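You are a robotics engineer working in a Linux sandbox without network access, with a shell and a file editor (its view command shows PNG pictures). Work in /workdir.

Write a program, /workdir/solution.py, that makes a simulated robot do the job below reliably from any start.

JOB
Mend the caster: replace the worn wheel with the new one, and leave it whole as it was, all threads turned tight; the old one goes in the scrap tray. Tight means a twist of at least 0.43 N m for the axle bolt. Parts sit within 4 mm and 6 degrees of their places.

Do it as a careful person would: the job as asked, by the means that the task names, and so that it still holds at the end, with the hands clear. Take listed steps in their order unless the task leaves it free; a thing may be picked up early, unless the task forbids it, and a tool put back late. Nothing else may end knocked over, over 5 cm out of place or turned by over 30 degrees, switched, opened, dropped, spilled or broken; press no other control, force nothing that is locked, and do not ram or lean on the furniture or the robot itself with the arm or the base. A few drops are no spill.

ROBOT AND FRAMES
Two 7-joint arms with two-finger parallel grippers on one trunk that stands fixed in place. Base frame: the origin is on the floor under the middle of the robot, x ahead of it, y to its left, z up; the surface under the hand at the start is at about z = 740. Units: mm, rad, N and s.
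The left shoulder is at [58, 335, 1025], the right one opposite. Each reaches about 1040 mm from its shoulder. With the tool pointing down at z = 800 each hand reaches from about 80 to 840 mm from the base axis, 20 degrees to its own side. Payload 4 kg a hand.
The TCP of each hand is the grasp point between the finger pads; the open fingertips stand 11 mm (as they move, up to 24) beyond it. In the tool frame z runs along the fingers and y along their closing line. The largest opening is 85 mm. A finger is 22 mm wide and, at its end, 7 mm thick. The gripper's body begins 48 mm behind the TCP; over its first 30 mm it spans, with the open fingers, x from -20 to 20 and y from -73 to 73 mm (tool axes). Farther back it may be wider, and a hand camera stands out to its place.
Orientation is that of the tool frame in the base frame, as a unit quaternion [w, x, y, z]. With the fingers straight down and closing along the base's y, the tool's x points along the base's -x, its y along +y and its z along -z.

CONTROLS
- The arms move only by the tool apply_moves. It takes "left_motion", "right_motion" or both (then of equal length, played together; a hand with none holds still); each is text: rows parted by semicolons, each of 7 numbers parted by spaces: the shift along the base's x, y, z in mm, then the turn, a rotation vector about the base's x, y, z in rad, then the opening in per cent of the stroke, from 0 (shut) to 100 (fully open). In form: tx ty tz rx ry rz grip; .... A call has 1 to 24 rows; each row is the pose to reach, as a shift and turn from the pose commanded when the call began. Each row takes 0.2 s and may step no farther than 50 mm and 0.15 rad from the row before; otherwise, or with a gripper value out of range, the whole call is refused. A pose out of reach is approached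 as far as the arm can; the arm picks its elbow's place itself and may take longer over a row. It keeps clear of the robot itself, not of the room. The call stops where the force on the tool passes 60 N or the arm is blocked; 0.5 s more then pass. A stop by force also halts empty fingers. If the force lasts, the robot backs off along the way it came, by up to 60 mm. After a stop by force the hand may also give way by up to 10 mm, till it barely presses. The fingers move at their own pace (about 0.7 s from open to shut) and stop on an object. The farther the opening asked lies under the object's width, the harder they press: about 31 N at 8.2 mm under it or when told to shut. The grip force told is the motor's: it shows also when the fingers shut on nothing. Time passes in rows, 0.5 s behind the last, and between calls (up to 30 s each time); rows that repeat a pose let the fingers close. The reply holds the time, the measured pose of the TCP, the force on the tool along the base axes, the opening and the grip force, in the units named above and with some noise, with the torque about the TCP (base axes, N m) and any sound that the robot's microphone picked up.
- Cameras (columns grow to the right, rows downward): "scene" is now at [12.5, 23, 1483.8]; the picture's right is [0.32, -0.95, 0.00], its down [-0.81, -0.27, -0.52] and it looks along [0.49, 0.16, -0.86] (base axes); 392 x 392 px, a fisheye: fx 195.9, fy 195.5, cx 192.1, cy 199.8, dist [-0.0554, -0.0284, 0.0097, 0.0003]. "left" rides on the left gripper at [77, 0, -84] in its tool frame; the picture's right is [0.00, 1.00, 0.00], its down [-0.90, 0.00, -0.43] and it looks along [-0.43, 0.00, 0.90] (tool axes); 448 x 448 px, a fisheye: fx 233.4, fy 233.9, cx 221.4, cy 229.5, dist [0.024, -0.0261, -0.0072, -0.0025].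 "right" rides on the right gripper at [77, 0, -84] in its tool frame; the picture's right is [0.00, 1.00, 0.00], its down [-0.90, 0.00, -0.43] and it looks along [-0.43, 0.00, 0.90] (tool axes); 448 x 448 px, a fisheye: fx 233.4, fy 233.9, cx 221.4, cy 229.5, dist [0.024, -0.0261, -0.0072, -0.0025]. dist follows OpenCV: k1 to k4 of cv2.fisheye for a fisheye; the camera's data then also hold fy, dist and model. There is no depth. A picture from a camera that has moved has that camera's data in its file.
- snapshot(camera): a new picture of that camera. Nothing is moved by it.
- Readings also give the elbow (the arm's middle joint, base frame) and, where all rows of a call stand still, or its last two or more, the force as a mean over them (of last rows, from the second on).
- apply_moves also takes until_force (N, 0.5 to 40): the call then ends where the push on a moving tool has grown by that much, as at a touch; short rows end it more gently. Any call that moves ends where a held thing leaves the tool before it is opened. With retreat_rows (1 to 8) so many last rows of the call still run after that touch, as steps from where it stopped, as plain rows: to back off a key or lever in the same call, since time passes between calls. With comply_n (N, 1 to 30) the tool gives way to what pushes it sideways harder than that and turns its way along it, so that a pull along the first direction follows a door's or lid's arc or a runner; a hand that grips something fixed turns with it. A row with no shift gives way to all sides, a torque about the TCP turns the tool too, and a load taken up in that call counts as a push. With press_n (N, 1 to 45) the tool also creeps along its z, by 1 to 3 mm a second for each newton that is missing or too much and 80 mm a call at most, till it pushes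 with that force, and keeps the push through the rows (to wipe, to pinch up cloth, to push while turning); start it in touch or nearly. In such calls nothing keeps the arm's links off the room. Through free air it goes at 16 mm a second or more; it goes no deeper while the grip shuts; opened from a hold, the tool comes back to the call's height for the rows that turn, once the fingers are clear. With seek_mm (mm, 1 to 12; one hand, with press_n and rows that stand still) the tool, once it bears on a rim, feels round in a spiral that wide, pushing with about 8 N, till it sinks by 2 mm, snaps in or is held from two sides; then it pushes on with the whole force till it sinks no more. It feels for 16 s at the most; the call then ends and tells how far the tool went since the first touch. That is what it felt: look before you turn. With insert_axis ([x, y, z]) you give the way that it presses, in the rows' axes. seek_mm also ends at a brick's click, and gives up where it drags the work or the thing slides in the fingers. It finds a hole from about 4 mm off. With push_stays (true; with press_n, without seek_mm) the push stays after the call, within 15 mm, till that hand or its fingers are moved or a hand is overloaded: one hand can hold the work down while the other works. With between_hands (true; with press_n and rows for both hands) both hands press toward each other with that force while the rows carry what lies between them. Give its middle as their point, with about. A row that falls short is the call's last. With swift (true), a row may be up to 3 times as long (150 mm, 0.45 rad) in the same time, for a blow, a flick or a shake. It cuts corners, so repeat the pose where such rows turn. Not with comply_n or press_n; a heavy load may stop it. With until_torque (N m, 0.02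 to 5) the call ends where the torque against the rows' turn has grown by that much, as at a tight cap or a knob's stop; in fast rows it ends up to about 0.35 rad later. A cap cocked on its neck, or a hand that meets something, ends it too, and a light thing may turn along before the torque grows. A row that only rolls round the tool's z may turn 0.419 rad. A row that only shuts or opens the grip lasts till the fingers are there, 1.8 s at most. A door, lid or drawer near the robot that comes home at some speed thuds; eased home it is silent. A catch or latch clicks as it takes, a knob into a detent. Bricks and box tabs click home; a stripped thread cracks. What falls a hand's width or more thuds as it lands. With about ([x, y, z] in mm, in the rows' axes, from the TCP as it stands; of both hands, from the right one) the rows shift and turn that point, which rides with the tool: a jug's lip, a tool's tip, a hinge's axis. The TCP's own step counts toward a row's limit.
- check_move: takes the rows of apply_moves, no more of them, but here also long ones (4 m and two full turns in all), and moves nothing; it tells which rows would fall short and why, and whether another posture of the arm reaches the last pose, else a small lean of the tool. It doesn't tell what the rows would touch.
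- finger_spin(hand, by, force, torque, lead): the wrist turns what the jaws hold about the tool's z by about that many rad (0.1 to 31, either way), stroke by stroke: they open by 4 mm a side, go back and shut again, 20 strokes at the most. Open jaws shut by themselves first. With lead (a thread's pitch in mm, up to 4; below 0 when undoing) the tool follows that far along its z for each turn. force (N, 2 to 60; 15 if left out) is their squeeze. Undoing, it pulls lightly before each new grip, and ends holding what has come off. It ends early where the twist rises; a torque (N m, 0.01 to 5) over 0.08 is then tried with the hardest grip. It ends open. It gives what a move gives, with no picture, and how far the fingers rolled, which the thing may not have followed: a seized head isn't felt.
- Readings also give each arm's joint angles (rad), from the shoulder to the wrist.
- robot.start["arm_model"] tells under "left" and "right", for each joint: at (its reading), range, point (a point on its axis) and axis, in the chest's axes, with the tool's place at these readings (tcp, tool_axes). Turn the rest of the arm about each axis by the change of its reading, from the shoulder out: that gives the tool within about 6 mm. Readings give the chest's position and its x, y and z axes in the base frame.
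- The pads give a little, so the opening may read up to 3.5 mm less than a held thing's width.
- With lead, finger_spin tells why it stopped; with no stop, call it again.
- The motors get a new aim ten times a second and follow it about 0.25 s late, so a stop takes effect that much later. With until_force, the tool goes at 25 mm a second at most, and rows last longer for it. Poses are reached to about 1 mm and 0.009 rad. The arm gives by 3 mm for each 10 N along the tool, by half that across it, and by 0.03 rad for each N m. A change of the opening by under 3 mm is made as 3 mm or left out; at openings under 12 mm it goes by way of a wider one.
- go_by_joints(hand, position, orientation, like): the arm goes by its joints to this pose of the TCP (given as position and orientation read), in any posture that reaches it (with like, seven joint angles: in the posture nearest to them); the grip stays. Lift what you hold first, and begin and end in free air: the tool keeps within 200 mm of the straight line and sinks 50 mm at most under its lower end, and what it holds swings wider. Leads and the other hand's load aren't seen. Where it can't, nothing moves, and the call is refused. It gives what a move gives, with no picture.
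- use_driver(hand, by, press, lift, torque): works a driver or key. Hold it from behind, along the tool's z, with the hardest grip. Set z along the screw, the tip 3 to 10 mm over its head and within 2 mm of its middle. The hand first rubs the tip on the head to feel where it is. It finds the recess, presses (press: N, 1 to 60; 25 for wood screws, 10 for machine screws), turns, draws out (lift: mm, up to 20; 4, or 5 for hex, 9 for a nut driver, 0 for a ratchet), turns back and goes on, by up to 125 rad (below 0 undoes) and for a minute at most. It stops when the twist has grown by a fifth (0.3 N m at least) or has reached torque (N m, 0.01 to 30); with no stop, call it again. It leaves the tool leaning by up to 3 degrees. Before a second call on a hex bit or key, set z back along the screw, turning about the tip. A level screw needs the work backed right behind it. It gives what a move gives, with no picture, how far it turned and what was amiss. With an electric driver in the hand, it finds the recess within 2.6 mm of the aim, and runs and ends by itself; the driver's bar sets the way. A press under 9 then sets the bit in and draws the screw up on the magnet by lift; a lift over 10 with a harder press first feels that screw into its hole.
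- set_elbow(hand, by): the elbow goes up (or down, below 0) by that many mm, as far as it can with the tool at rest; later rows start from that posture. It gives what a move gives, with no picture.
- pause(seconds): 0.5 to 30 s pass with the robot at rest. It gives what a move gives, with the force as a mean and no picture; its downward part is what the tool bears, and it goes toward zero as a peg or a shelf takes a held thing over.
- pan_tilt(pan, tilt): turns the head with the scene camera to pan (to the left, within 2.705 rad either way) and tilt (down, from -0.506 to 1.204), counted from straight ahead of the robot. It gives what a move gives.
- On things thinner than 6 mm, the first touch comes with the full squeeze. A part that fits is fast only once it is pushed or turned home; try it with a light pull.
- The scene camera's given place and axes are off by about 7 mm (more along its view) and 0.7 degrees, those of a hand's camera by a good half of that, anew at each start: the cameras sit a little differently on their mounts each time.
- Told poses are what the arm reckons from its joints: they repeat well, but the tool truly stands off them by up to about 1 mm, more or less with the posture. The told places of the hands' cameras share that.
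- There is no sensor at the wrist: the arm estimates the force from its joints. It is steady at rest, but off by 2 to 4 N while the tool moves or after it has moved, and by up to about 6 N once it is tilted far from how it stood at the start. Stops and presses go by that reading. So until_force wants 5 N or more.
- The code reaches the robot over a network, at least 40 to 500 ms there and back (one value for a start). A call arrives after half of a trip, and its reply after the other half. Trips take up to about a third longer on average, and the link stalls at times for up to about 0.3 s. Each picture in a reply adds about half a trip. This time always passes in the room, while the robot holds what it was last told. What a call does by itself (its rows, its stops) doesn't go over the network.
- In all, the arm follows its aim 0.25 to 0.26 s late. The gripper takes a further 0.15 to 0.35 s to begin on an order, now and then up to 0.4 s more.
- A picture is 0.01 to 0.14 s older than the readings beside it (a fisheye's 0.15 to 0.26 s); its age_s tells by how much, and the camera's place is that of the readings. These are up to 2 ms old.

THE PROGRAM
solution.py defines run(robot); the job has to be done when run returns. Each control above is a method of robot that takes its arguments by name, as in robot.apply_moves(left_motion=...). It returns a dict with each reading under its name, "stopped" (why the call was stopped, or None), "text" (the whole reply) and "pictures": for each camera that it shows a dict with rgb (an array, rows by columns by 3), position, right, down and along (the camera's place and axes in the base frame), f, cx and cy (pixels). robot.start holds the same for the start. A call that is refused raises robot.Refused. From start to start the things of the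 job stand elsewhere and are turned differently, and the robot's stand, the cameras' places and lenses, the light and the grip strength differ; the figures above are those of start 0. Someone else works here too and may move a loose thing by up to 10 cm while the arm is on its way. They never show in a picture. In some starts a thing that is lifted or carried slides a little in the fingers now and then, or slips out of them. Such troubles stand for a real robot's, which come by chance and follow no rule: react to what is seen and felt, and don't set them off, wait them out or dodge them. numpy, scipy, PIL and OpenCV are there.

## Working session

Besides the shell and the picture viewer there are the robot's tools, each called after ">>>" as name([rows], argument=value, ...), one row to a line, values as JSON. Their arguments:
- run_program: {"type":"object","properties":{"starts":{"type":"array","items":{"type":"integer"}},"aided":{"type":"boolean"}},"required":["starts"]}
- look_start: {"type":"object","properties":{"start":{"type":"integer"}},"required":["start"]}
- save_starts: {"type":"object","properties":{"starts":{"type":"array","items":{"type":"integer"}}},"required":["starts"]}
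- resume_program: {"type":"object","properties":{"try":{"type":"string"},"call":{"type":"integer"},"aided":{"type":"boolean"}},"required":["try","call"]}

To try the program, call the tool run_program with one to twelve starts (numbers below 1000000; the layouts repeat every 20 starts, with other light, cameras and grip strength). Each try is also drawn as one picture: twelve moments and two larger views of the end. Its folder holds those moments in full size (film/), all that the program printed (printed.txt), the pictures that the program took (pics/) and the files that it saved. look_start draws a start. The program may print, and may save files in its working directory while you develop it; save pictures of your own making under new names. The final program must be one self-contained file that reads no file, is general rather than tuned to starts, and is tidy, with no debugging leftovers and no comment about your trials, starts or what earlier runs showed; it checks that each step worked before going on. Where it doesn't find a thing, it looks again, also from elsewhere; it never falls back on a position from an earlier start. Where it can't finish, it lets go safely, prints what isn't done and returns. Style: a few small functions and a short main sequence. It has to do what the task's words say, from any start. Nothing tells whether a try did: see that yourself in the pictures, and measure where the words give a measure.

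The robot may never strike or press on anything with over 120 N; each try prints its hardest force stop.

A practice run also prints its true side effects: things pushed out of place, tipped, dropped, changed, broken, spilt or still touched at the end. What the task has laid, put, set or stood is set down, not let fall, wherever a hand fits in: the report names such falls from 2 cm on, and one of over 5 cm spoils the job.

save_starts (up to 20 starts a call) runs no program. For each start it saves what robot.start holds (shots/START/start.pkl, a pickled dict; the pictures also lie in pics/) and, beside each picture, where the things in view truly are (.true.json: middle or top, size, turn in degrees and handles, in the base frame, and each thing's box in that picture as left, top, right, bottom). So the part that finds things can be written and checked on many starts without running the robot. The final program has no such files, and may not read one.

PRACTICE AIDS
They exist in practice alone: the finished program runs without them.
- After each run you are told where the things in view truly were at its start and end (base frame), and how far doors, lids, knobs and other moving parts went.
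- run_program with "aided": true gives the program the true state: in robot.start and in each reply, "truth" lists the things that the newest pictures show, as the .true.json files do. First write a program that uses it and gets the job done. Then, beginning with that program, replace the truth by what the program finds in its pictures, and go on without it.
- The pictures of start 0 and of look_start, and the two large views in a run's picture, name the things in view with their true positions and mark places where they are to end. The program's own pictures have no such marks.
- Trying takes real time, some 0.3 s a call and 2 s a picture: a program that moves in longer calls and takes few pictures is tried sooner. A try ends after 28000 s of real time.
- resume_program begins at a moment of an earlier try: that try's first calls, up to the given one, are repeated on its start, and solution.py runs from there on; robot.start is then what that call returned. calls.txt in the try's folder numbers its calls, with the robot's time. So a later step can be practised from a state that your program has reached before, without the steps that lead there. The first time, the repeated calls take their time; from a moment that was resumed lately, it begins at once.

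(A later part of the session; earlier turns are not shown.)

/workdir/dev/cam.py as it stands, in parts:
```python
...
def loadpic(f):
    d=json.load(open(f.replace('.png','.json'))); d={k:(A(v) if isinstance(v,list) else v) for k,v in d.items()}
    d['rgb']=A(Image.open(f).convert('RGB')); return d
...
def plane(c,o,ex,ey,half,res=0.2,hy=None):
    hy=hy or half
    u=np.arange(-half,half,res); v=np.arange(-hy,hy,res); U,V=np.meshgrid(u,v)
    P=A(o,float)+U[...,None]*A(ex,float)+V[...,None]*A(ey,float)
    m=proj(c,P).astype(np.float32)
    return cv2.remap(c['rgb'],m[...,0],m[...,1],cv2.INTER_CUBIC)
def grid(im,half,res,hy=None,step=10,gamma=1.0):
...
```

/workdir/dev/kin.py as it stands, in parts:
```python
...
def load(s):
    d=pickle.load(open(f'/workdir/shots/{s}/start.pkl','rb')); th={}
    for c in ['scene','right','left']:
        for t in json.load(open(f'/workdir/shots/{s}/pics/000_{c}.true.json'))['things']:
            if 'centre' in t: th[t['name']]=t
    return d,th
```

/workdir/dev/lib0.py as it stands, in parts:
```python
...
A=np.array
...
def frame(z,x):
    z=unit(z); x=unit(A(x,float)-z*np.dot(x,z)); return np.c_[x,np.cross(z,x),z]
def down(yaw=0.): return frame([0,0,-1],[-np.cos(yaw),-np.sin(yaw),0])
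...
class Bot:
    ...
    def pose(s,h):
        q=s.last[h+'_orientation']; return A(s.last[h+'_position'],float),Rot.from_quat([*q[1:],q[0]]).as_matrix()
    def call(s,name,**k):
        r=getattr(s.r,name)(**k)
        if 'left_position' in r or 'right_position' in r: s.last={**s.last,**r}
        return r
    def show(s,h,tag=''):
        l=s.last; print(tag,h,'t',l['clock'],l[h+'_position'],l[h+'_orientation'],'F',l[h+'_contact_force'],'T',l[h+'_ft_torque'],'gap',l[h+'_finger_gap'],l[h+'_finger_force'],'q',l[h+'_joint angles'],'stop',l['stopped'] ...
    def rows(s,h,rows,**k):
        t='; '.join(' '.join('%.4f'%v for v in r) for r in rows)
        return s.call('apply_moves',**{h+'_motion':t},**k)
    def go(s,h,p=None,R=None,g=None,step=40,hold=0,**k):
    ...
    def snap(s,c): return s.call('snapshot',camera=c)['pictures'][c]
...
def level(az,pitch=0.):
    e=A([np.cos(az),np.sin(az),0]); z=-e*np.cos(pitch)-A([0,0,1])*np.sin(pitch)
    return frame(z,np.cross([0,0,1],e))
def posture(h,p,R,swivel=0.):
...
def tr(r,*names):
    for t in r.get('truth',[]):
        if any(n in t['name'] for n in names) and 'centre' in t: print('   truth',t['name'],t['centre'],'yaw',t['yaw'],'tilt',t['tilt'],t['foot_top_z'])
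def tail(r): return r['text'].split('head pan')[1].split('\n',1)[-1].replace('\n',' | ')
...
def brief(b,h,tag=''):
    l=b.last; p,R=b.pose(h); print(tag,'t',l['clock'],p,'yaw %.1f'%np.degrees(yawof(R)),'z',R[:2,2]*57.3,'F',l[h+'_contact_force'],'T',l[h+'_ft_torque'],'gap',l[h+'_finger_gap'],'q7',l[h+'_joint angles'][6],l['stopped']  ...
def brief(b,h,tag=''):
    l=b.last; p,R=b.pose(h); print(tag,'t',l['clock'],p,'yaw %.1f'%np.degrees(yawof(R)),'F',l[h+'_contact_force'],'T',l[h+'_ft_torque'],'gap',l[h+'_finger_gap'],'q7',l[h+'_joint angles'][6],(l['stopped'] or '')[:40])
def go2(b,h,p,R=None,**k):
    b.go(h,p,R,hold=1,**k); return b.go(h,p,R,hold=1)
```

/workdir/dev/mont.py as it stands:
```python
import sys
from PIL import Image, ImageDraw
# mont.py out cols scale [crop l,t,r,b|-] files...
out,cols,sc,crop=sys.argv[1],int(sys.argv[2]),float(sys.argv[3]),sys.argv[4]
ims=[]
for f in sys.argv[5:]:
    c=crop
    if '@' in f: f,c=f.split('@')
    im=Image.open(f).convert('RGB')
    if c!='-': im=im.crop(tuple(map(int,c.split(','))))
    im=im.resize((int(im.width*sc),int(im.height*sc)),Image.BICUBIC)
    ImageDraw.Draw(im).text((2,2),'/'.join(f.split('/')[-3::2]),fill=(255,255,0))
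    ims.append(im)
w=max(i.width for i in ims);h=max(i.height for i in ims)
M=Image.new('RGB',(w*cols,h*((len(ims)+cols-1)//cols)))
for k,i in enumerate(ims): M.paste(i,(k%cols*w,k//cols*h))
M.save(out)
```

View /workdir/pics/b.png

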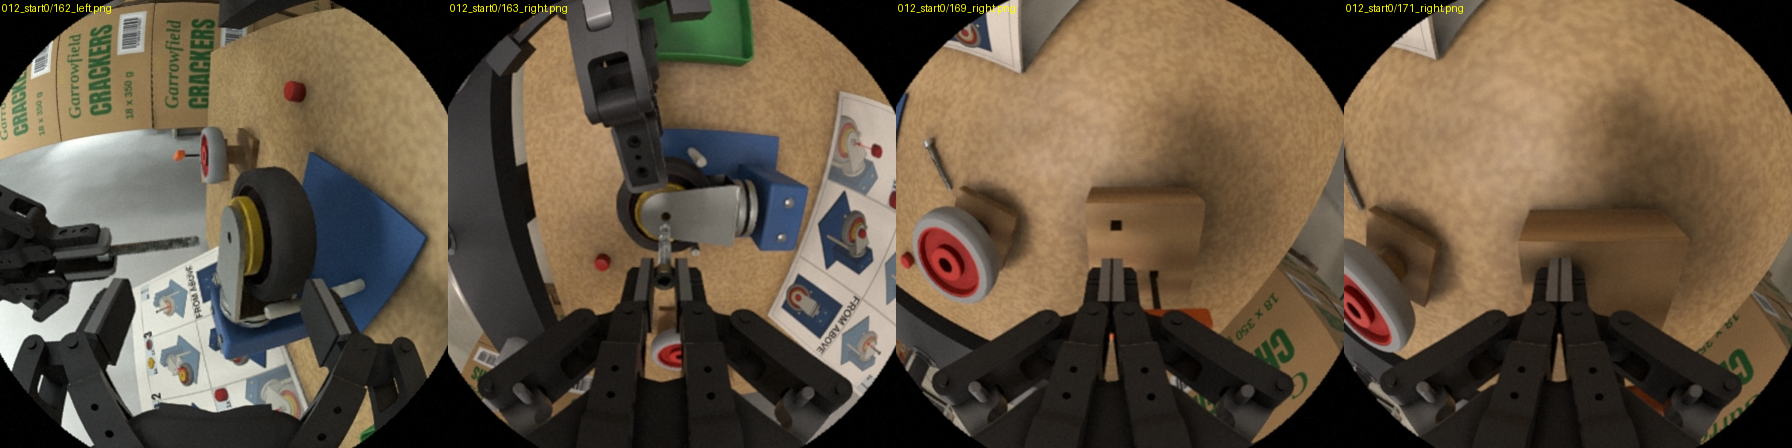

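```bash
cd /workdir; cat > dev/e4.py <<'EOF'
def run(robot):
    b=Bot(robot); h='right'
    b.go(h,[520,-330,1050],down(-1.2),g=50)
    get=lambda:[t for t in b.call('snapshot',camera=h)['truth'] if t['name']=='hex key']
    t=get()[0]; k=A(t['centre']); R=down(np.radians(t['yaw']))
    b.go(h,[k[0],k[1],950],R); go2(b,h,[k[0],k[1],845],R); b.go(h,g=0)
    b.go(h,[k[0],k[1],960],step=20); out=[]; old=A([0,0,41.])
    for i in range(14):
        r=b.go(h,[[420,-50,1010],[500,-350,1000]][i%2],down([-1.2,-2.2][i%2]))
        p,R=b.pose(h); t=get()
        if r['stopped']: out.append(f"{i} STOP {r['stopped'][:90]} | {tail(r)[:100]}")
        if not t or b.last['right_finger_gap']<5: out.append(f'{i} lost {t and (t[0]["centre"],t[0]["tilt"])}'); break
        o=R.T@(A(t[0]['centre'])-p)
        if np.linalg.norm(o-old)>1.8: out.append(f"{i} t={b.last['clock']} {o.round()} tilt {t[0]['tilt']} f {r['right_finger_force']}"); old=o
    print('RES',b.last['right_finger_force'],'; '.join(out))
EOF
cat dev/lib0.py dev/e4.py > solution.py
```

```text
(no output)
```

>>> run_program(starts=[0,1,2,3,4,5,20,40], aided=true)

```text
start 0: the program ran to its end; ended at 45 s after 35 calls; force stops 0; side effects: caster key is still touched; picture: runs/013_start0/film.png
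truly, at the start (base frame, mm): caster holder middle [491.0, 82.0, 799.0], turned -90.0 degrees; new wheel middle [459.0, -175.0, 809.0], turned -93.0 degrees; thread guard middle [436.0, 83.0, 834.0], turned -90.0 degrees; bolt cover middle [436.0, 83.0, 863.0], turned -90.0 degrees; worn wheel middle [436.0, 83.0, 826.0], turned -90.0 degrees; scrap tray top [460.0, 330.0, 744.0], turned -90.0 degrees; scrap tray middle [460.0, 330.0, 760.0], turned -90.0 degrees; wheel stand middle [459.0, -175.0, 770.0], turned -93.0 degrees; hex key middle [517.0, -359.0, 804.0], turned -65.0 degrees
truly, at the end (base frame, mm): caster holder middle [491.0, 82.0, 799.0], turned -90.0 degrees; new wheel middle [459.0, -175.0, 809.0], turned -93.0 degrees; thread guard middle [436.0, 83.0, 834.0], turned -90.0 degrees; bolt cover middle [436.0, 83.0, 863.0], turned -90.0 degrees; worn wheel middle [436.0, 83.0, 826.0], turned -90.0 degrees; scrap tray top [460.0, 330.0, 744.0], turned -90.0 degrees; hex key middle [500.0, -351.0, 957.0], turned -126.0 degrees; tool block middle [531.0, -341.0, 765.0], turned -65.0 degrees; wheel stand middle [459.0, -175.0, 770.0], turned -93.0 degrees; scrap tray middle [460.0, 330.0, 760.0], turned -90.0 degrees
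RES 31.1 4 t=22.4 [ 1. -1. 43.] tilt 0 f 30.3; 6 t=28.5 [ 0.  0. 44.] tilt 0 f 30.6

start 1: the program ran to its end; ended at 54 s after 35 calls; force stops 0; side effects: caster key is still touched; picture: runs/013_start1/film.png
truly, at the start (base frame, mm): caster holder middle [416.0, 11.0, 799.0], turned -92.0 degrees; new wheel middle [485.0, -185.0, 809.0], turned -89.0 degrees; thread guard middle [361.0, 13.0, 834.0], turned -92.0 degrees; bolt cover middle [361.0, 13.0, 863.0], turned -92.0 degrees; worn wheel middle [361.0, 13.0, 826.0], turned -92.0 degrees; scrap tray top [460.0, 280.0, 744.0], turned -90.0 degrees; scrap tray middle [460.0, 280.0, 760.0], turned -90.0 degrees; hex key middle [474.0, -333.0, 804.0], turned -114.0 degrees; wheel stand middle [485.0, -185.0, 770.0], turned -89.0 degrees; tool block middle [496.0, -332.0, 765.0], turned -114.0 degrees; leaflet middle [719.0, -10.0, 873.0], turned -73.0 degrees
truly, at the end (base frame, mm): caster holder middle [416.0, 11.0, 799.0], turned -92.0 degrees; new wheel middle [485.0, -185.0, 809.0], turned -89.0 degrees; thread guard middle [361.0, 13.0, 834.0], turned -92.0 degrees; bolt cover middle [361.0, 13.0, 863.0], turned -92.0 degrees; worn wheel middle [361.0, 13.0, 826.0], turned -92.0 degrees; scrap tray top [460.0, 280.0, 744.0], turned -90.0 degrees; hex key middle [500.0, -348.0, 946.0], turned -126.0 degrees; tool block middle [496.0, -332.0, 765.0], turned -114.0 degrees; scrap tray middle [460.0, 280.0, 760.0], turned -90.0 degrees; wheel stand middle [485.0, -185.0, 770.0], turned -89.0 degrees; leaflet middle [719.0, -10.0, 873.0], turned -73.0 degrees
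RES 41.8 4 t=26.2 [-0. -1. 48.] tilt 1 f 42.0; 13 t=53.3 [-0.  1. 54.] tilt 1 f 41.8

start 2: the program ran to its end; ended at 50 s after 35 calls; force stops 0; side effects: caster key is still touched; picture: runs/013_start2/film.png
truly, at the start (base frame, mm): caster holder middle [478.0, -44.0, 799.0], turned -78.0 degrees; new wheel middle [470.0, -224.0, 809.0], turned -114.0 degrees; thread guard middle [424.0, -55.0, 834.0], turned -78.0 degrees; bolt cover middle [424.0, -55.0, 863.0], turned -78.0 degrees; worn wheel middle [424.0, -55.0, 826.0], turned -78.0 degrees; scrap tray top [510.0, 230.0, 744.0], turned -90.0 degrees; wheel stand middle [470.0, -224.0, 770.0], turned -114.0 degrees; scrap tray middle [510.0, 230.0, 760.0], turned -90.0 degrees; hex key middle [603.0, -390.0, 804.0], turned -87.0 degrees
truly, at the end (base frame, mm): caster holder middle [478.0, -44.0, 799.0], turned -78.0 degrees; new wheel middle [470.0, -224.0, 809.0], turned -114.0 degrees; thread guard middle [424.0, -55.0, 834.0], turned -78.0 degrees; bolt cover middle [424.0, -55.0, 863.0], turned -78.0 degrees; worn wheel middle [424.0, -55.0, 826.0], turned -78.0 degrees; scrap tray top [510.0, 230.0, 744.0], turned -90.0 degrees; hex key middle [500.0, -351.0, 959.0], turned -126.0 degrees; tool block middle [623.0, -379.0, 765.0], turned -87.0 degrees; wheel stand middle [470.0, -224.0, 770.0], turned -114.0 degrees; scrap tray middle [510.0, 230.0, 760.0], turned -90.0 degrees
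RES 35.3

start 3: the program ran to its end; ended at 55 s after 35 calls; force stops 0; side effects: caster key is still touched; picture: runs/013_start3/film.png
truly, at the start (base frame, mm): caster holder middle [606.0, 6.0, 799.0], turned -117.0 degrees; new wheel middle [528.0, -197.0, 809.0], turned -68.0 degrees; thread guard middle [557.0, 31.0, 834.0], turned -117.0 degrees; bolt cover middle [557.0, 31.0, 863.0], turned -117.0 degrees; worn wheel middle [557.0, 31.0, 826.0], turned -117.0 degrees; scrap tray top [560.0, 280.0, 744.0], turned -90.0 degrees; wheel stand middle [528.0, -197.0, 770.0], turned -68.0 degrees; scrap tray middle [560.0, 280.0, 760.0], turned -90.0 degrees; hex key middle [644.0, -408.0, 804.0], turned -86.0 degrees; tool block middle [663.0, -397.0, 765.0], turned -86.0 degrees; leaflet middle [872.0, -40.0, 873.0], turned -86.0 degrees
truly, at the end (base frame, mm): caster holder middle [606.0, 6.0, 799.0], turned -117.0 degrees; new wheel middle [528.0, -197.0, 809.0], turned -68.0 degrees; thread guard middle [557.0, 31.0, 834.0], turned -117.0 degrees; bolt cover middle [557.0, 31.0, 863.0], turned -117.0 degrees; worn wheel middle [557.0, 31.0, 826.0], turned -117.0 degrees; scrap tray top [560.0, 280.0, 744.0], turned -90.0 degrees; hex key middle [500.0, -348.0, 960.0], turned -126.0 degrees; wheel stand middle [528.0, -197.0, 770.0], turned -68.0 degrees; tool block middle [663.0, -397.0, 765.0], turned -86.0 degrees; scrap tray middle [560.0, 280.0, 760.0], turned -90.0 degrees
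RES 33.6

start 4: the program ran to its end; ended at 51 s after 35 calls; force stops 0; side effects: caster key is still touched; picture: runs/013_start4/film.png
truly, at the start (base frame, mm): caster holder middle [470.0, 69.0, 799.0], turned -64.0 degrees; new wheel middle [300.0, -121.0, 809.0], turned -105.0 degrees; thread guard middle [421.0, 45.0, 834.0], turned -64.0 degrees; bolt cover middle [421.0, 45.0, 863.0], turned -64.0 degrees; worn wheel middle [421.0, 45.0, 826.0], turned -64.0 degrees; scrap tray top [410.0, 280.0, 744.0], turned -90.0 degrees; wheel stand middle [300.0, -121.0, 770.0], turned -105.0 degrees; hex key middle [437.0, -368.0, 804.0], turned -110.0 degrees; scrap tray middle [410.0, 280.0, 760.0], turned -90.0 degrees; leaflet middle [730.0, 14.0, 873.0], turned -85.0 degrees; tool block middle [459.0, -366.0, 765.0], turned -110.0 degrees
truly, at the end (base frame, mm): caster holder middle [470.0, 69.0, 799.0], turned -64.0 degrees; new wheel middle [300.0, -121.0, 809.0], turned -105.0 degrees; thread guard middle [421.0, 45.0, 834.0], turned -64.0 degrees; bolt cover middle [421.0, 45.0, 863.0], turned -64.0 degrees; worn wheel middle [421.0, 45.0, 826.0], turned -64.0 degrees; scrap tray top [410.0, 280.0, 744.0], turned -90.0 degrees; hex key middle [499.0, -351.0, 959.0], turned -126.0 degrees; tool block middle [459.0, -366.0, 765.0], turned -110.0 degrees; scrap tray middle [410.0, 280.0, 760.0], turned -90.0 degrees; wheel stand middle [300.0, -121.0, 770.0], turned -105.0 degrees
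RES 36.8

start 5: the program ran to its end; ended at 60 s after 35 calls; force stops 0; side effects: caster key is still touched; picture: runs/013_start5/film.png
truly, at the start (base frame, mm): caster holder middle [615.0, -107.0, 799.0], turned -89.0 degrees; new wheel middle [512.0, -294.0, 809.0], turned -99.0 degrees; thread guard middle [560.0, -108.0, 834.0], turned -89.0 degrees; bolt cover middle [560.0, -108.0, 863.0], turned -89.0 degrees; worn wheel middle [560.0, -108.0, 826.0], turned -89.0 degrees; scrap tray top [560.0, 180.0, 744.0], turned -90.0 degrees; wheel stand middle [512.0, -294.0, 770.0], turned -99.0 degrees; scrap tray middle [560.0, 180.0, 760.0], turned -90.0 degrees; hex key middle [637.0, -452.0, 804.0], turned -93.0 degrees; tool block middle [658.0, -443.0, 765.0], turned -93.0 degrees
truly, at the end (base frame, mm): caster holder middle [615.0, -107.0, 799.0], turned -89.0 degrees; new wheel middle [512.0, -294.0, 809.0], turned -99.0 degrees; thread guard middle [560.0, -108.0, 834.0], turned -89.0 degrees; bolt cover middle [560.0, -108.0, 863.0], turned -89.0 degrees; worn wheel middle [560.0, -108.0, 826.0], turned -89.0 degrees; scrap tray top [560.0, 180.0, 744.0], turned -90.0 degrees; hex key middle [501.0, -350.0, 958.0], turned -126.0 degrees; wheel stand middle [512.0, -294.0, 770.0], turned -99.0 degrees; tool block middle [658.0, -443.0, 765.0], turned -93.0 degrees; scrap tray middle [560.0, 180.0, 760.0], turned -90.0 degrees; leaflet middle [857.0, -163.0, 873.0], turned -92.0 degrees
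RES 36.8

start 20: the program ran to its end; ended at 51 s after 35 calls; force stops 0; side effects: caster key is still touched; picture: runs/013_start20/film.png
truly, at the start (base frame, mm): caster holder middle [491.0, 83.0, 799.0], turned -90.0 degrees; new wheel middle [459.0, -175.0, 809.0], turned -93.0 degrees; thread guard middle [436.0, 83.0, 834.0], turned -90.0 degrees; bolt cover middle [436.0, 83.0, 863.0], turned -90.0 degrees; worn wheel middle [436.0, 83.0, 826.0], turned -90.0 degrees; scrap tray top [460.0, 330.0, 744.0], turned -90.0 degrees; scrap tray middle [460.0, 330.0, 760.0], turned -90.0 degrees; wheel stand middle [459.0, -175.0, 770.0], turned -93.0 degrees; hex key middle [517.0, -358.0, 804.0], turned -65.0 degrees; tool block middle [531.0, -341.0, 765.0], turned -65.0 degrees; leaflet middle [759.0, 27.0, 873.0], turned -98.0 degrees
truly, at the end (base frame, mm): caster holder middle [491.0, 83.0, 799.0], turned -90.0 degrees; new wheel middle [459.0, -175.0, 809.0], turned -93.0 degrees; thread guard middle [436.0, 83.0, 834.0], turned -90.0 degrees; bolt cover middle [436.0, 83.0, 863.0], turned -90.0 degrees; worn wheel middle [436.0, 83.0, 826.0], turned -90.0 degrees; scrap tray top [460.0, 330.0, 744.0], turned -90.0 degrees; hex key middle [499.0, -350.0, 952.0], turned -127.0 degrees; tool block middle [530.0, -341.0, 765.0], turned -66.0 degrees; wheel stand middle [459.0, -175.0, 770.0], turned -93.0 degrees; scrap tray middle [460.0, 330.0, 760.0], turned -90.0 degrees
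RES 42.2 3 t=22.8 [-1.  0. 48.] tilt 0 f 41.4

start 40: the program ran to its end; ended at 54 s after 35 calls; force stops 0; side effects: caster key is still touched; picture: runs/013_start40/film.png
truly, at the start (base frame, mm): caster holder middle [491.0, 82.0, 799.0], turned -90.0 degrees; new wheel middle [459.0, -175.0, 809.0], turned -93.0 degrees; thread guard middle [436.0, 83.0, 834.0], turned -90.0 degrees; bolt cover middle [436.0, 83.0, 863.0], turned -90.0 degrees; worn wheel middle [436.0, 83.0, 826.0], turned -90.0 degrees; scrap tray top [460.0, 330.0, 744.0], turned -90.0 degrees; scrap tray middle [460.0, 330.0, 760.0], turned -90.0 degrees; hex key middle [517.0, -359.0, 804.0], turned -65.0 degrees; wheel stand middle [459.0, -175.0, 770.0], turned -93.0 degrees; tool block middle [531.0, -341.0, 765.0], turned -65.0 degrees; leaflet middle [759.0, 26.0, 873.0], turned -98.0 degrees
truly, at the end (base frame, mm): caster holder middle [491.0, 82.0, 799.0], turned -90.0 degrees; new wheel middle [459.0, -175.0, 809.0], turned -93.0 degrees; thread guard middle [436.0, 83.0, 834.0], turned -90.0 degrees; bolt cover middle [436.0, 83.0, 863.0], turned -90.0 degrees; worn wheel middle [436.0, 83.0, 826.0], turned -90.0 degrees; scrap tray top [460.0, 330.0, 744.0], turned -90.0 degrees; hex key middle [500.0, -348.0, 959.0], turned -126.0 degrees; tool block middle [531.0, -341.0, 765.0], turned -65.0 degrees; wheel stand middle [459.0, -175.0, 770.0], turned -93.0 degrees; scrap tray middle [460.0, 330.0, 760.0], turned -90.0 degrees; leaflet middle [759.0, 26.0, 873.0], turned -98.0 degrees
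RES 41.3 8 t=38.3 [ 1. -0. 43.] tilt 0 f 40.9
```

```bash
cd /workdir; cat > dev/e3.py <<'EOF'
def run(robot):
    b=Bot(robot); h='left'; b.grip['right']=80
    b.last=b.call('pause',seconds=0.5)
    b.go('right',[547,-306,1000]); b.go('right',[380,-60,1000],down(-0.3))
    c=A([436,83,826.]); az=np.radians(105); e=A([np.cos(az),np.sin(az),0]); R=level(az,0)
    b.go(h,c+e*90+[0,0,50],R,g=50); go2(b,h,c+e*90,R,step=8,until_force=6); b.show(h); b.snap(h)
    go2(b,h,c+e*56,R,step=8); brief(b,h); b.snap(h); b.snap('right')
    b.go(h,g=0); brief(b,h,'grip'); tr(b.call('snapshot',camera=h),'worn','holder')
    for i in range(3):
        b.rows(h,[[-5*k,0,0,0,0,0,0] for k in range(1,7)]); brief(b,h,'pull'); tr(b.call('snapshot',camera=h),'worn','guard','holder')
    b.rows(h,[[0,0,10*k,0,0,0,0] for k in range(1,5)]); b.show(h); tr(b.call('snapshot',camera='right'),'worn','guard')
    for i in range(8):
        s=(-1)**i; r=b.rows(h,[[0,-20*k*s,10*k*s,0,0,0,0] for k in range(1,8)]); p,R=b.pose(h)
        for t in b.call('snapshot',camera='right')['truth']:
            if 'worn' in t['name']: print(r['clock'],R.T@(A(t['centre'])-p),t['tilt'],r['left_finger_gap'],r['stopped'])
EOF
cat dev/lib0.py dev/e3.py > solution.py
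```

```text
(no output)
```

>>> resume_program(try="012_start0", call=133, aided=true)

```text
start 0: the program ran to its end; ended at 326 s after 37 calls; force stops 0; side effects: caster worn is still touched; picture: runs/014_start0/film.png
truly, at the start (base frame, mm): caster holder middle [491.0, 82.0, 799.0], turned -90.0 degrees; new wheel middle [459.0, -175.0, 809.0], turned -93.0 degrees; thread guard middle [436.0, 83.0, 834.0], turned -90.0 degrees; bolt cover middle [436.0, 83.0, 863.0], turned -90.0 degrees; worn wheel middle [436.0, 83.0, 826.0], turned -90.0 degrees; scrap tray top [460.0, 330.0, 744.0], turned -90.0 degrees; scrap tray middle [460.0, 330.0, 760.0], turned -90.0 degrees; wheel stand middle [459.0, -175.0, 770.0], turned -93.0 degrees; hex key middle [517.0, -359.0, 804.0], turned -65.0 degrees
truly, at the end (base frame, mm): caster holder middle [491.0, 79.0, 799.0], turned -89.0 degrees; new wheel middle [459.0, -175.0, 809.0], turned -93.0 degrees; thread guard middle [359.0, 141.0, 837.0], turned -95.0 degrees; bolt cover middle [336.0, -37.0, 749.0], turned -90.0 degrees; worn wheel middle [359.0, 140.0, 829.0], turned -91.0 degrees; scrap tray top [477.0, 306.0, 744.0], turned -95.0 degrees; scrap tray middle [477.0, 306.0, 760.0], turned -95.0 degrees; wheel stand middle [459.0, -175.0, 770.0], turned -93.0 degrees; hex key middle [516.0, -360.0, 804.0], turned -65.0 degrees; tool block middle [531.0, -343.0, 765.0], turned -65.0 degrees; leaflet middle [759.0, 26.0, 873.0], turned -98.0 degrees
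 left t 293.0 [412.2, 166.6, 842.6] [0.099, -0.087, 0.721, -0.681] F [2.7, -1.0, 39.0] T [2.5, 0.52, -0.02] gap 41.7 0.1 q [-0.555, 1.257, -0.106, 2.201, -1.37, 1.347, -1.264] stop None
 t 295.9 [424.  132.8 820.7] yaw 14.9 F [-1.7, 4.1, 8.2] T [0.65, 0.56, 0.13] gap 42.9 q7 -1.239 
grip t 297.9 [424.2 134.4 824.2] yaw 15.0 F [1.5, 7.1, 15.6] T [-1.62, -0.33, -0.13] gap 26.1 q7 -1.241 
   truth caster holder [491.0, 79.0, 799.0] yaw -89.0 tilt 0 [740.0, 858.0]
   truth worn wheel [439.0, 78.0, 827.0] yaw -92.0 tilt 2 [810.0, 843.0]
pull t 299.8 [402.8 132.5 823.7] yaw 16.9 F [18.8, -0.6, 11.8] T [-0.23, 0.33, 0.66] gap 26.1 q7 -1.112 
   truth caster holder [491.0, 79.0, 799.0] yaw -89.0 tilt 0 [740.0, 858.0]
   truth thread guard [420.0, 77.0, 835.0] yaw -91.0 tilt 0 [821.0, 850.0]
   truth worn wheel [419.0, 77.0, 827.0] yaw -89.0 tilt 3 [809.0, 844.0]
pull t 301.7 [367.1 132.4 822. ] yaw 15.4 F [5.7, 3.0, 7.0] T [-0.41, -0.1, 0.33] gap 26.1 q7 -1.018 
   truth caster holder [491.0, 79.0, 799.0] yaw -89.0 tilt 0 [740.0, 858.0]
   truth thread guard [383.0, 76.0, 833.0] yaw -93.0 tilt 3 [817.0, 849.0]
   truth worn wheel [383.0, 76.0, 825.0] yaw -90.0 tilt 3 [807.0, 843.0]
pull t 303.5 [334.6 132.2 817.4] yaw 15.0 F [0.6, 2.0, 1.3] T [0.04, 0.46, 0.09] gap 26.1 q7 -0.925 
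   truth caster holder [491.0, 79.0, 799.0] yaw -89.0 tilt 0 [740.0, 858.0]
   truth thread guard [350.0, 76.0, 828.0] yaw -93.0 tilt 2 [813.0, 843.0]
   truth worn wheel [350.0, 76.0, 820.0] yaw -91.0 tilt 2 [804.0, 836.0]
 left t 305.0 [334.1, 132.5, 858.0] [-0.093, 0.091, -0.683, 0.719] F [-0.2, 1.8, -2.0] T [-0.14, 0.43, 0.05] gap 26.1 31.4 q [-0.586, 1.431, -0.105, 2.396, -1.358, 1.339, -0.939] stop None
   truth thread guard [350.0, 76.0, 868.0] yaw -93.0 tilt 2 [853.0, 883.0]
   truth worn wheel [349.0, 76.0, 860.0] yaw -91.0 tilt 2 [844.0, 876.0]
310.6 [-0.16  0.62 58.72] 1 26.1 stopped in row 6 (left hand): the arm was blocked (upper arm on something outside); the commanded pose is now the measured one
313.4 [-0.12  0.04 58.32] 1 26.1 None
315.5 [-0.24  0.54 58.42] 1 26.1 None
317.7 [ 1.65  0.69 58.49] 1 26.1 None
319.7 [ 1.43  1.02 58.33] 1 26.1 None
321.8 [ 1.64  0.63 58.2 ] 1 26.1 None
323.9 [ 1.2   0.99 58.61] 1 26.1 None
326.0 [ 1.78  0.24 58.69] 1 26.1 None
```

```bash
cd /workdir; R=runs/014_start0; cat $R/printed.txt | head -12 | cut -c1-200; python3 dev/mont.py pics/b.png 4 1.0 - $(ls $R/pics/*.png | tail -n +2 | head -8)
```

```text
 left t 293.0 [412.2, 166.6, 842.6] [0.099, -0.087, 0.721, -0.681] F [2.7, -1.0, 39.0] T [2.5, 0.52, -0.02] gap 41.7 0.1 q [-0.555, 1.257, -0.106, 2.201, -1.37, 1.347, -1.264] stop None
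 t 295.9 [424.  132.8 820.7] yaw 14.9 F [-1.7, 4.1, 8.2] T [0.65, 0.56, 0.13] gap 42.9 q7 -1.239 
grip t 297.9 [424.2 134.4 824.2] yaw 15.0 F [1.5, 7.1, 15.6] T [-1.62, -0.33, -0.13] gap 26.1 q7 -1.241 
   truth caster holder [491.0, 79.0, 799.0] yaw -89.0 tilt 0 [740.0, 858.0]
   truth worn wheel [439.0, 78.0, 827.0] yaw -92.0 tilt 2 [810.0, 843.0]
pull t 299.8 [402.8 132.5 823.7] yaw 16.9 F [18.8, -0.6, 11.8] T [-0.23, 0.33, 0.66] gap 26.1 q7 -1.112 
   truth caster holder [491.0, 79.0, 799.0] yaw -89.0 tilt 0 [740.0, 858.0]
   truth thread guard [420.0, 77.0, 835.0] yaw -91.0 tilt 0 [821.0, 850.0]
   truth worn wheel [419.0, 77.0, 827.0] yaw -89.0 tilt 3 [809.0, 844.0]
pull t 301.7 [367.1 132.4 822. ] yaw 15.4 F [5.7, 3.0, 7.0] T [-0.41, -0.1, 0.33] gap 26.1 q7 -1.018 
   truth caster holder [491.0, 79.0, 799.0] yaw -89.0 tilt 0 [740.0, 858.0]
   truth thread guard [383.0, 76.0, 833.0] yaw -93.0 tilt 3 [817.0, 849.0]
```

View /workdir/pics/b.png

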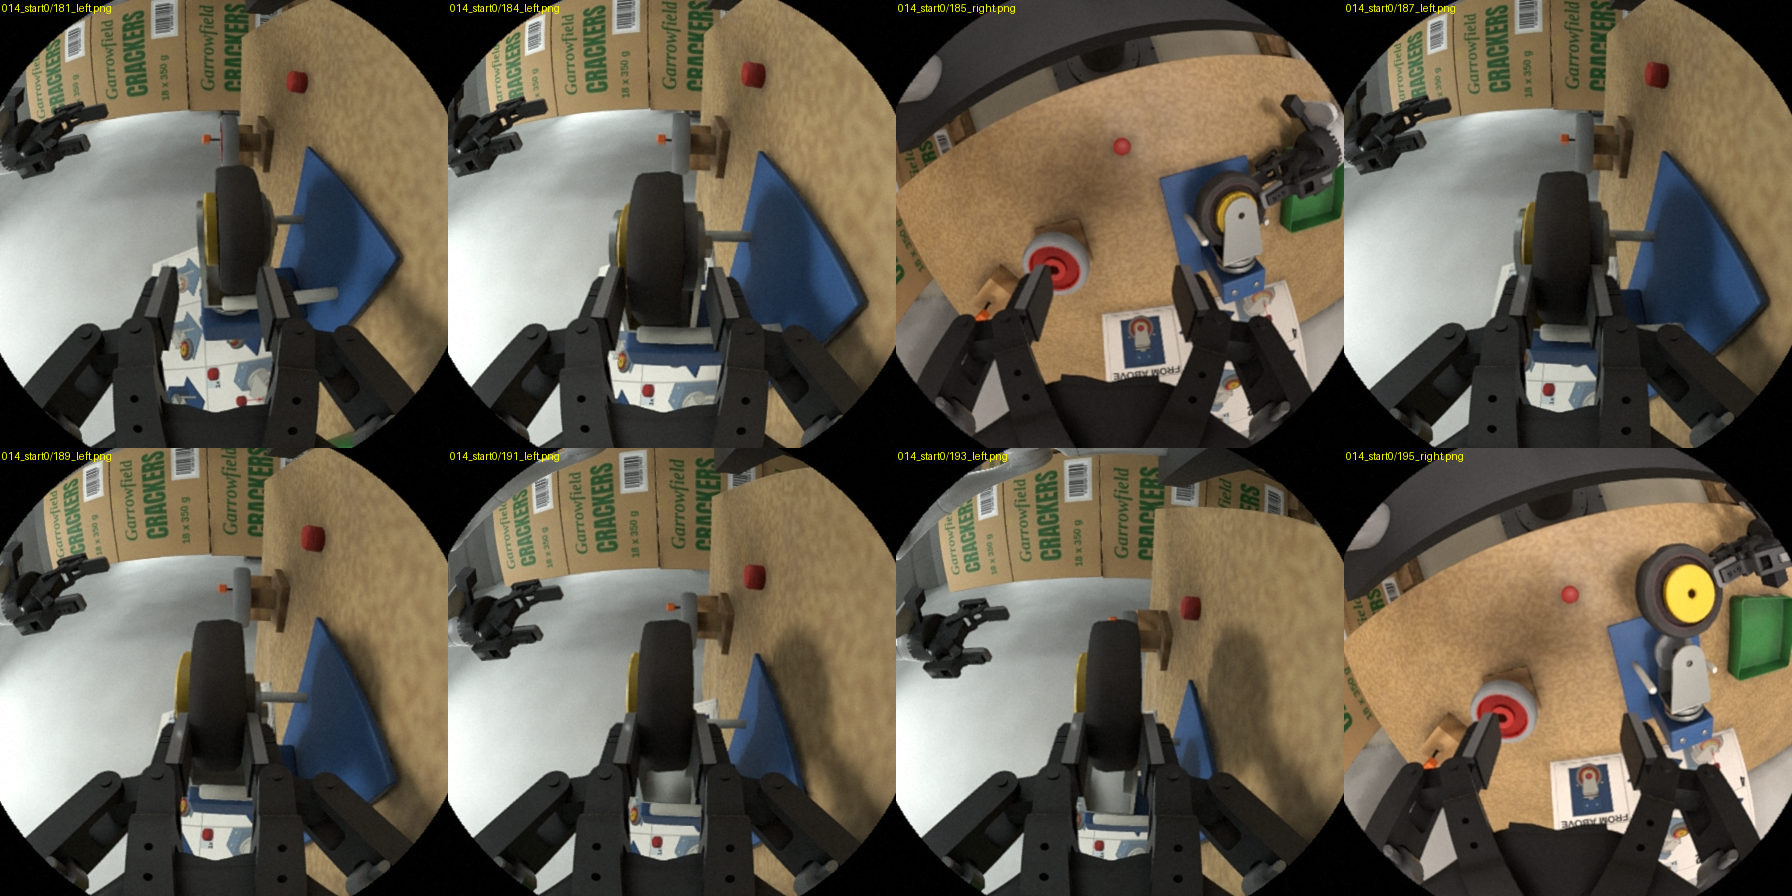

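```bash
cd /workdir; python3 - <<'EOF'
import sys,glob; sys.path.insert(0,'dev')
from cam import *
rows=[]
for z in (740,140):
  o=[]
  for s in (1,13,11):
    p=loadpic(f'shots/{s}/pics/000_scene.png'); o.append(grid(plane(p,[300,0,z],[0,-1,0],[-1,0,0],1100,3.6,700),1100,3.6,700,step=100,gamma=0.8))
  rows.append(np.hstack(o))
Image.fromarray(np.vstack(rows)).save('pics/a.png')
EOF
python3 dev/mont.py pics/b.png 3 1.4 - $(ls runs/014_start0/film/*.png | tail -5 | head -3)
```

```text
(no output)
```

View /workdir/pics/a.png

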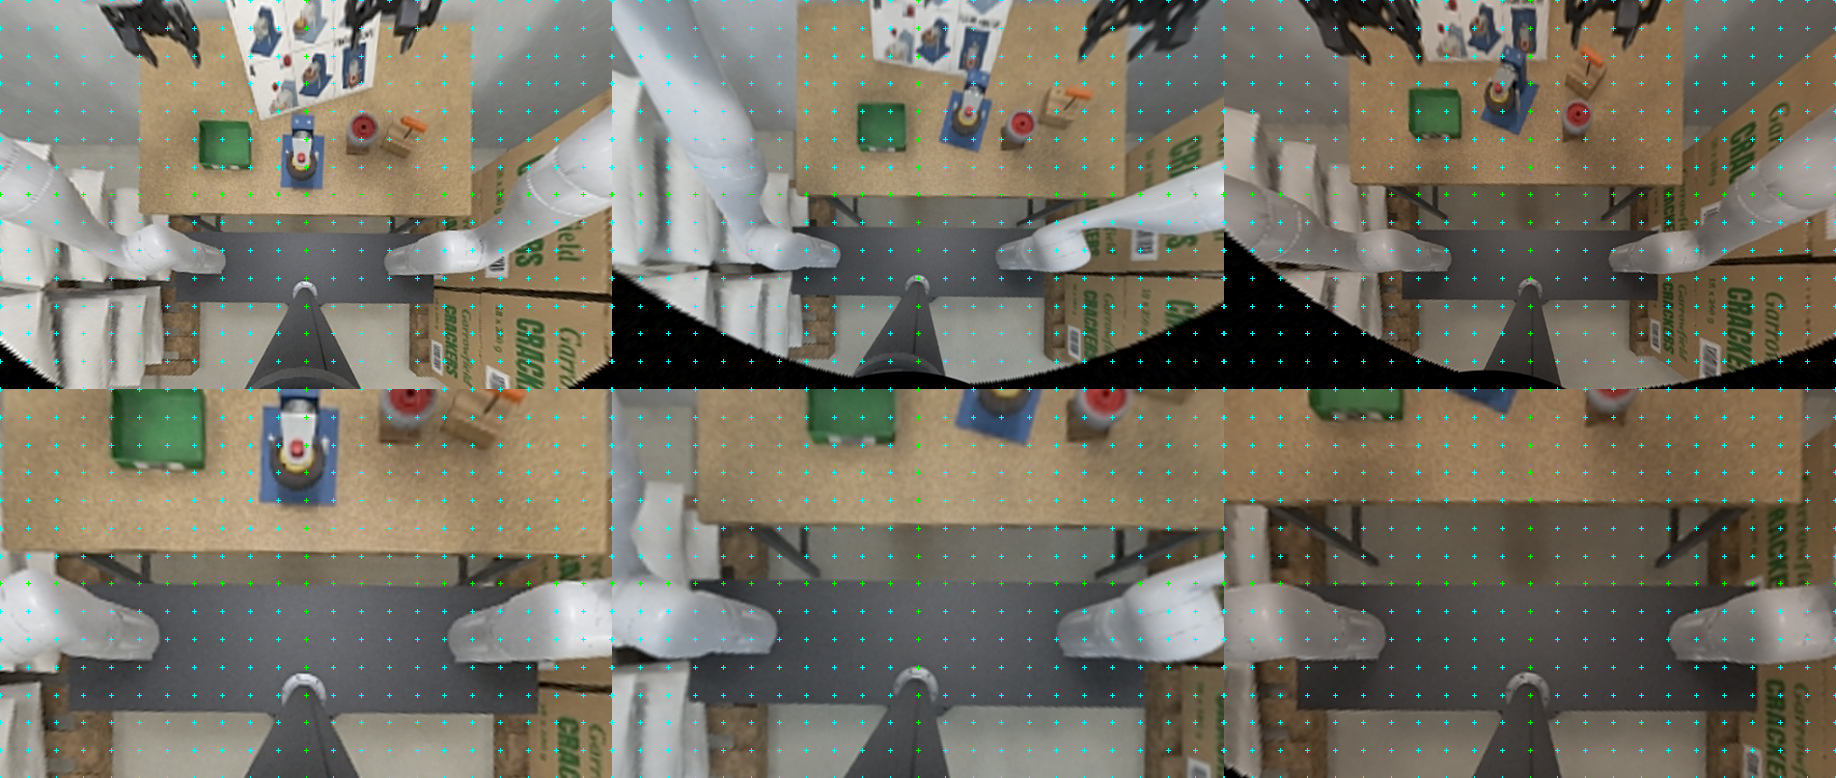

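View /workdir/pics/b.png

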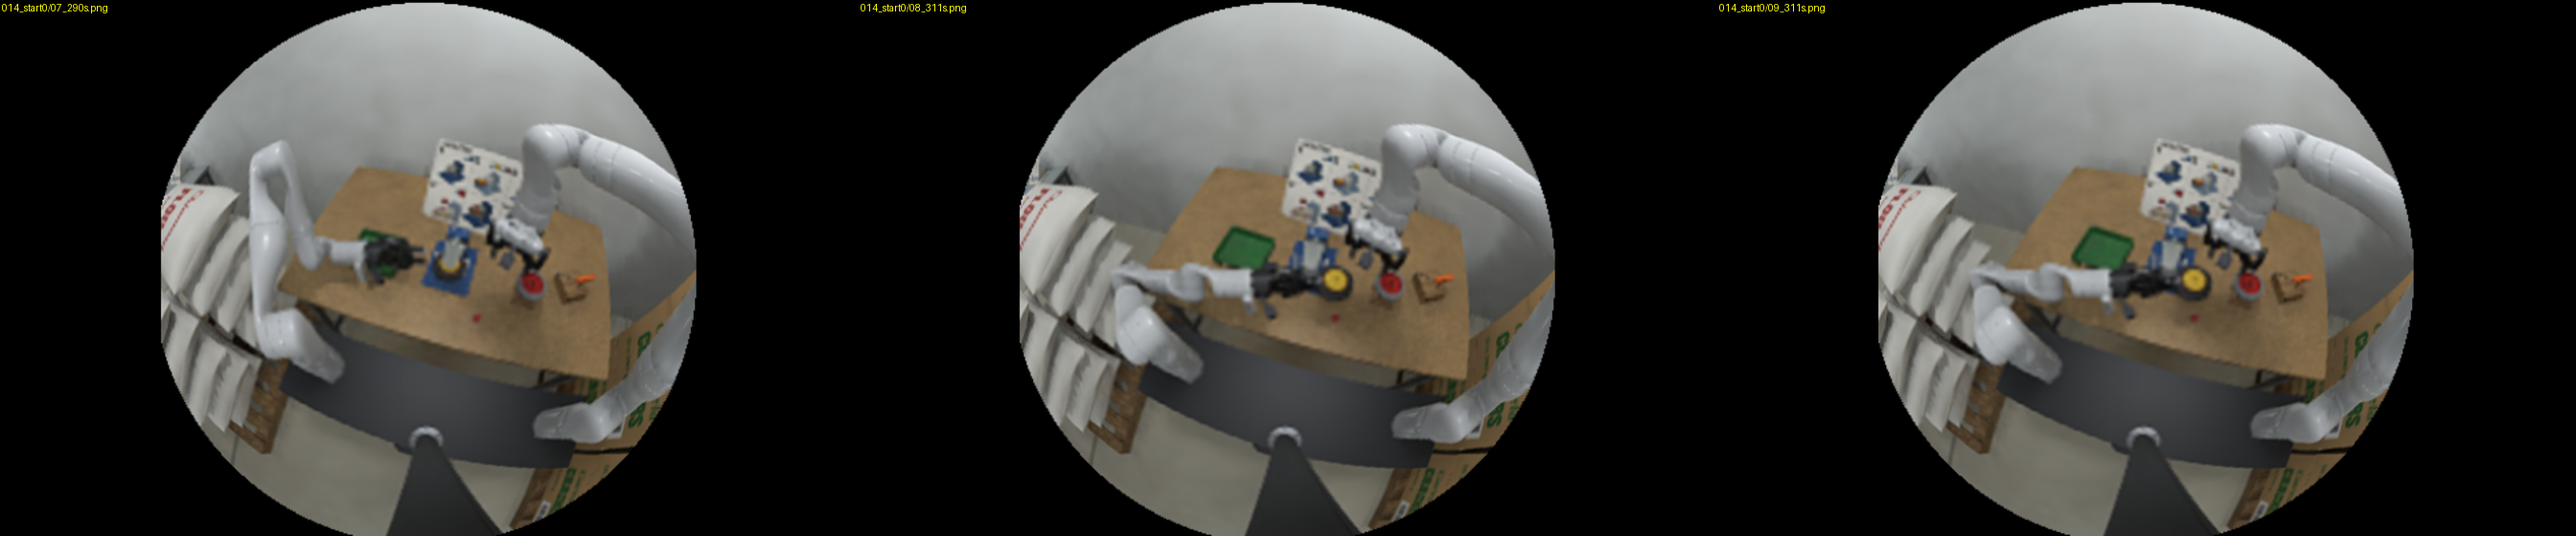

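```bash
cd /workdir; cat > dev/plan.py <<'EOF'
import sys; sys.path.insert(0,'/workdir/dev')
from lib0 import *
from kin import load
def dirv(a): return A([np.cos(a),np.sin(a),0])
HAND=A([[x,s*y,z,r] for s in(-1,1) for x,y,z,r in [(0,22,-5,11),(0,34,-35,14),(8,50,-60,14),(-8,50,-60,14),(8,50,-85,14),(-8,50,-85,14),(60,27,-168,22)]]
  +[[0,0,z,43] for z in(-110,-140)]+[[0,0,z,47] for z in(-175,-210,-245,-280)]+[[0,0,-310,55],[80,0,-88,24],[62,0,-120,18]])
def gap(P,r,obs):
    m=np.inf
    for c,yaw,hx,hy,top in obs:
        d=P[:,:2]-c[:2]; u=np.abs(d@dirv(yaw)[:2])-hx; v=np.abs(d@dirv(yaw+np.pi/2)[:2])-hy
        m=min(m,(np.sqrt(np.maximum(u,0)**2+np.maximum(v,0)**2+np.maximum(P[:,2]-top,0)**2)-r).min())
    return m
def jm(h,p,R):
    q=posture(h,p,R); S=A([60,330 if h=='left' else -330,1024.7]); D=np.linalg.norm(p-309.5*R[:,2]-S)
    return min(2.53-q[3],2.04-abs(q[5]),2.2-q[1],3.05-abs(q[4]),3.05-abs(q[6]),(725-D)/100)
def level(az,pitch,side):
    e=dirv(az); return frame(-e*np.cos(pitch)-A([0,0,1])*np.sin(pitch),side*np.cross([0,0,1],e))
def score(h,c,az,pitch,side,obs,back=0):
    R=level(az,pitch,side); p=c+dirv(az)*(36+back)-R[:,2]*20
    P=HAND[:,:3]@R.T+p
    return jm(h,p,R),gap(P,HAND[:,3],obs)
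def world(th):
    hc=A(th['caster holder']['centre']); fr=np.radians(th['caster holder']['yaw']+270)
    k=A(th['hex key']['centre']); ky=np.radians(th['hex key']['yaw']); blk=k-10*dirv(ky)+20*dirv(ky+np.pi/2)
    ax=A(th['worn wheel']['centre']); w=A(th['new wheel']['centre'])
    base=[(A([0,0]),0,3000,3000,735),(A([0,0]),0,60,60,2000),(A([60,330]),0,55,55,1000),(A([60,-330]),0,55,55,1000),(A([0,ax[1]+1750]),0,700,1000,2000),(A([0,ax[1]-1750]),0,700,1000,2000),
      (A(th['scrap tray']['centre']),0,75,85,780),(blk,ky,50,50,790),(k,ky,40,10,860),(ax-110*dirv(fr),fr,45,38,860),(ax+[430,0,0],0,200,300,1005)]
    return ax,fr,w,base
if __name__=='__main__':
  for s in range(20):
    d,th=load(s)
    if 'hex key' not in th: th['hex key']={'centre':[700,-400,804],'yaw':-90}
    ax,fr,w,base=world(th); f=dirv(fr); out='%2d'%s
    for h in('left','right'):
      for pitch in (0,10,20):
        best=(-99,)
        for az in range(-95,96,5):
            for side in(-1,1):
                a=fr+np.radians(az); obs=base+[(w,0,45,45,823)]
                v=A([score(h,c,a,np.radians(pitch),side,obs) for c in(ax,ax+45*f,ax+85*f)]).min(0)
                best=max(best,(min(v[0]*100,v[1]),round(np.degrees(a)),side))
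        out+=' %s%d:%3d@%3d'%(h[0],pitch,best[0],best[1])
    out+=' | new'
    for h in('left','right'):
        AZ=np.radians(np.arange(60,320,5)); best=(-99,)
        for side in(-1,1):
            cast=[(ax,0,45,45,872)]
            pick=[A([score(h,w,a,0.09,side,base+cast,b) for b in(0,30)]).min(0) for a in AZ]; pick=[min(v[0]*100,v[1]+5) for v in pick]
            put=[A([score(h,c,a,0,side,base+[(w,0,12,12,801)],b) for c,b in((ax,0),(ax,30),(ax+45*f,0),(ax+85*f,0))]).min(0) if abs(a-fr)<1.66 else A([-9,-9]) for a in AZ]; put=[min(v[0]*100,v[1]) for v in put]
            cand=sorted([(min(pick[i],put[j]),i,j) for i in range(len(AZ)) for j in range(len(AZ)) if min(pick[i],put[j])>0],reverse=True)
            for v,i,j in cand[:300]:
                if v<=best[0]: break
                for t in(0,.2,.4,.6,.8,1):
                    c=w+(ax+85*f-w)*t; c[2]=850; m=score(h,c,AZ[i]+(AZ[j]-AZ[i])*t,0,side,base[:6]); v=min(v,m[0]*100,m[1])
                best=max(best,(v,round(np.degrees(AZ[i])),round(np.degrees(AZ[j]))))
        out+=' %s %s'%(h[0],'%3d %d>%d'%best if len(best)>1 else ' --')
    print(out,flush=True)
EOF
time python3 dev/plan.py
```

```text
/workdir/dev/lib0.py:53: RuntimeWarning: invalid value encountered in arccos
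  a1,a2,a3=Rot.from_matrix(U).as_euler('ZYZ'); a4=np.arccos(z@f)
numpy/linalg/_linalg.py:2431: RuntimeWarning: invalid value encountered in det
  r = _umath_linalg.det(a, signature=signature)
Traceback (most recent call last):
  File "/workdir/dev/plan.py", line 40, in <module>
    v=A([score(h,c,a,np.radians(pitch),side,obs) for c in(ax,ax+45*f,ax+85*f)]).min(0)
         ~~~~~^^^^^^^^^^^^^^^^^^^^^^^^^^^^^^^^^^
  File "/workdir/dev/plan.py", line 21, in score
    return jm(h,p,R),gap(P,HAND[:,3],obs)
           ~~^^^^^^^
  File "/workdir/dev/plan.py", line 14, in jm
    q=posture(h,p,R); S=A([60,330 if h=='left' else -330,1024.7]); D=np.linalg.norm(p-309.5*R[:,2]-S)
  File "/workdir/dev/lib0.py", line 54, in posture
    a5,a6,a7=Rot.from_matrix((U@Rot.from_euler('y',a4).as_matrix()).T@R@np.diag([-1,-1,1])).as_euler('ZYZ')
             ~~~~~~~~~~~~~~~^^^^^^^^^^^^^^^^^^^^^^^^^^^^^^^^^^^^^^^^^^^^^^^^^^^^^^^^^^^^^^^
  File "scipy/spatial/transform/_rotation.pyx", line 1159, in scipy.spatial.transform._rotation.Rotation.from_matrix
numpy.linalg.LinAlgError: SVD did not converge

real	0m0.525s
user	0m0.668s
sys	0m0.024s
```

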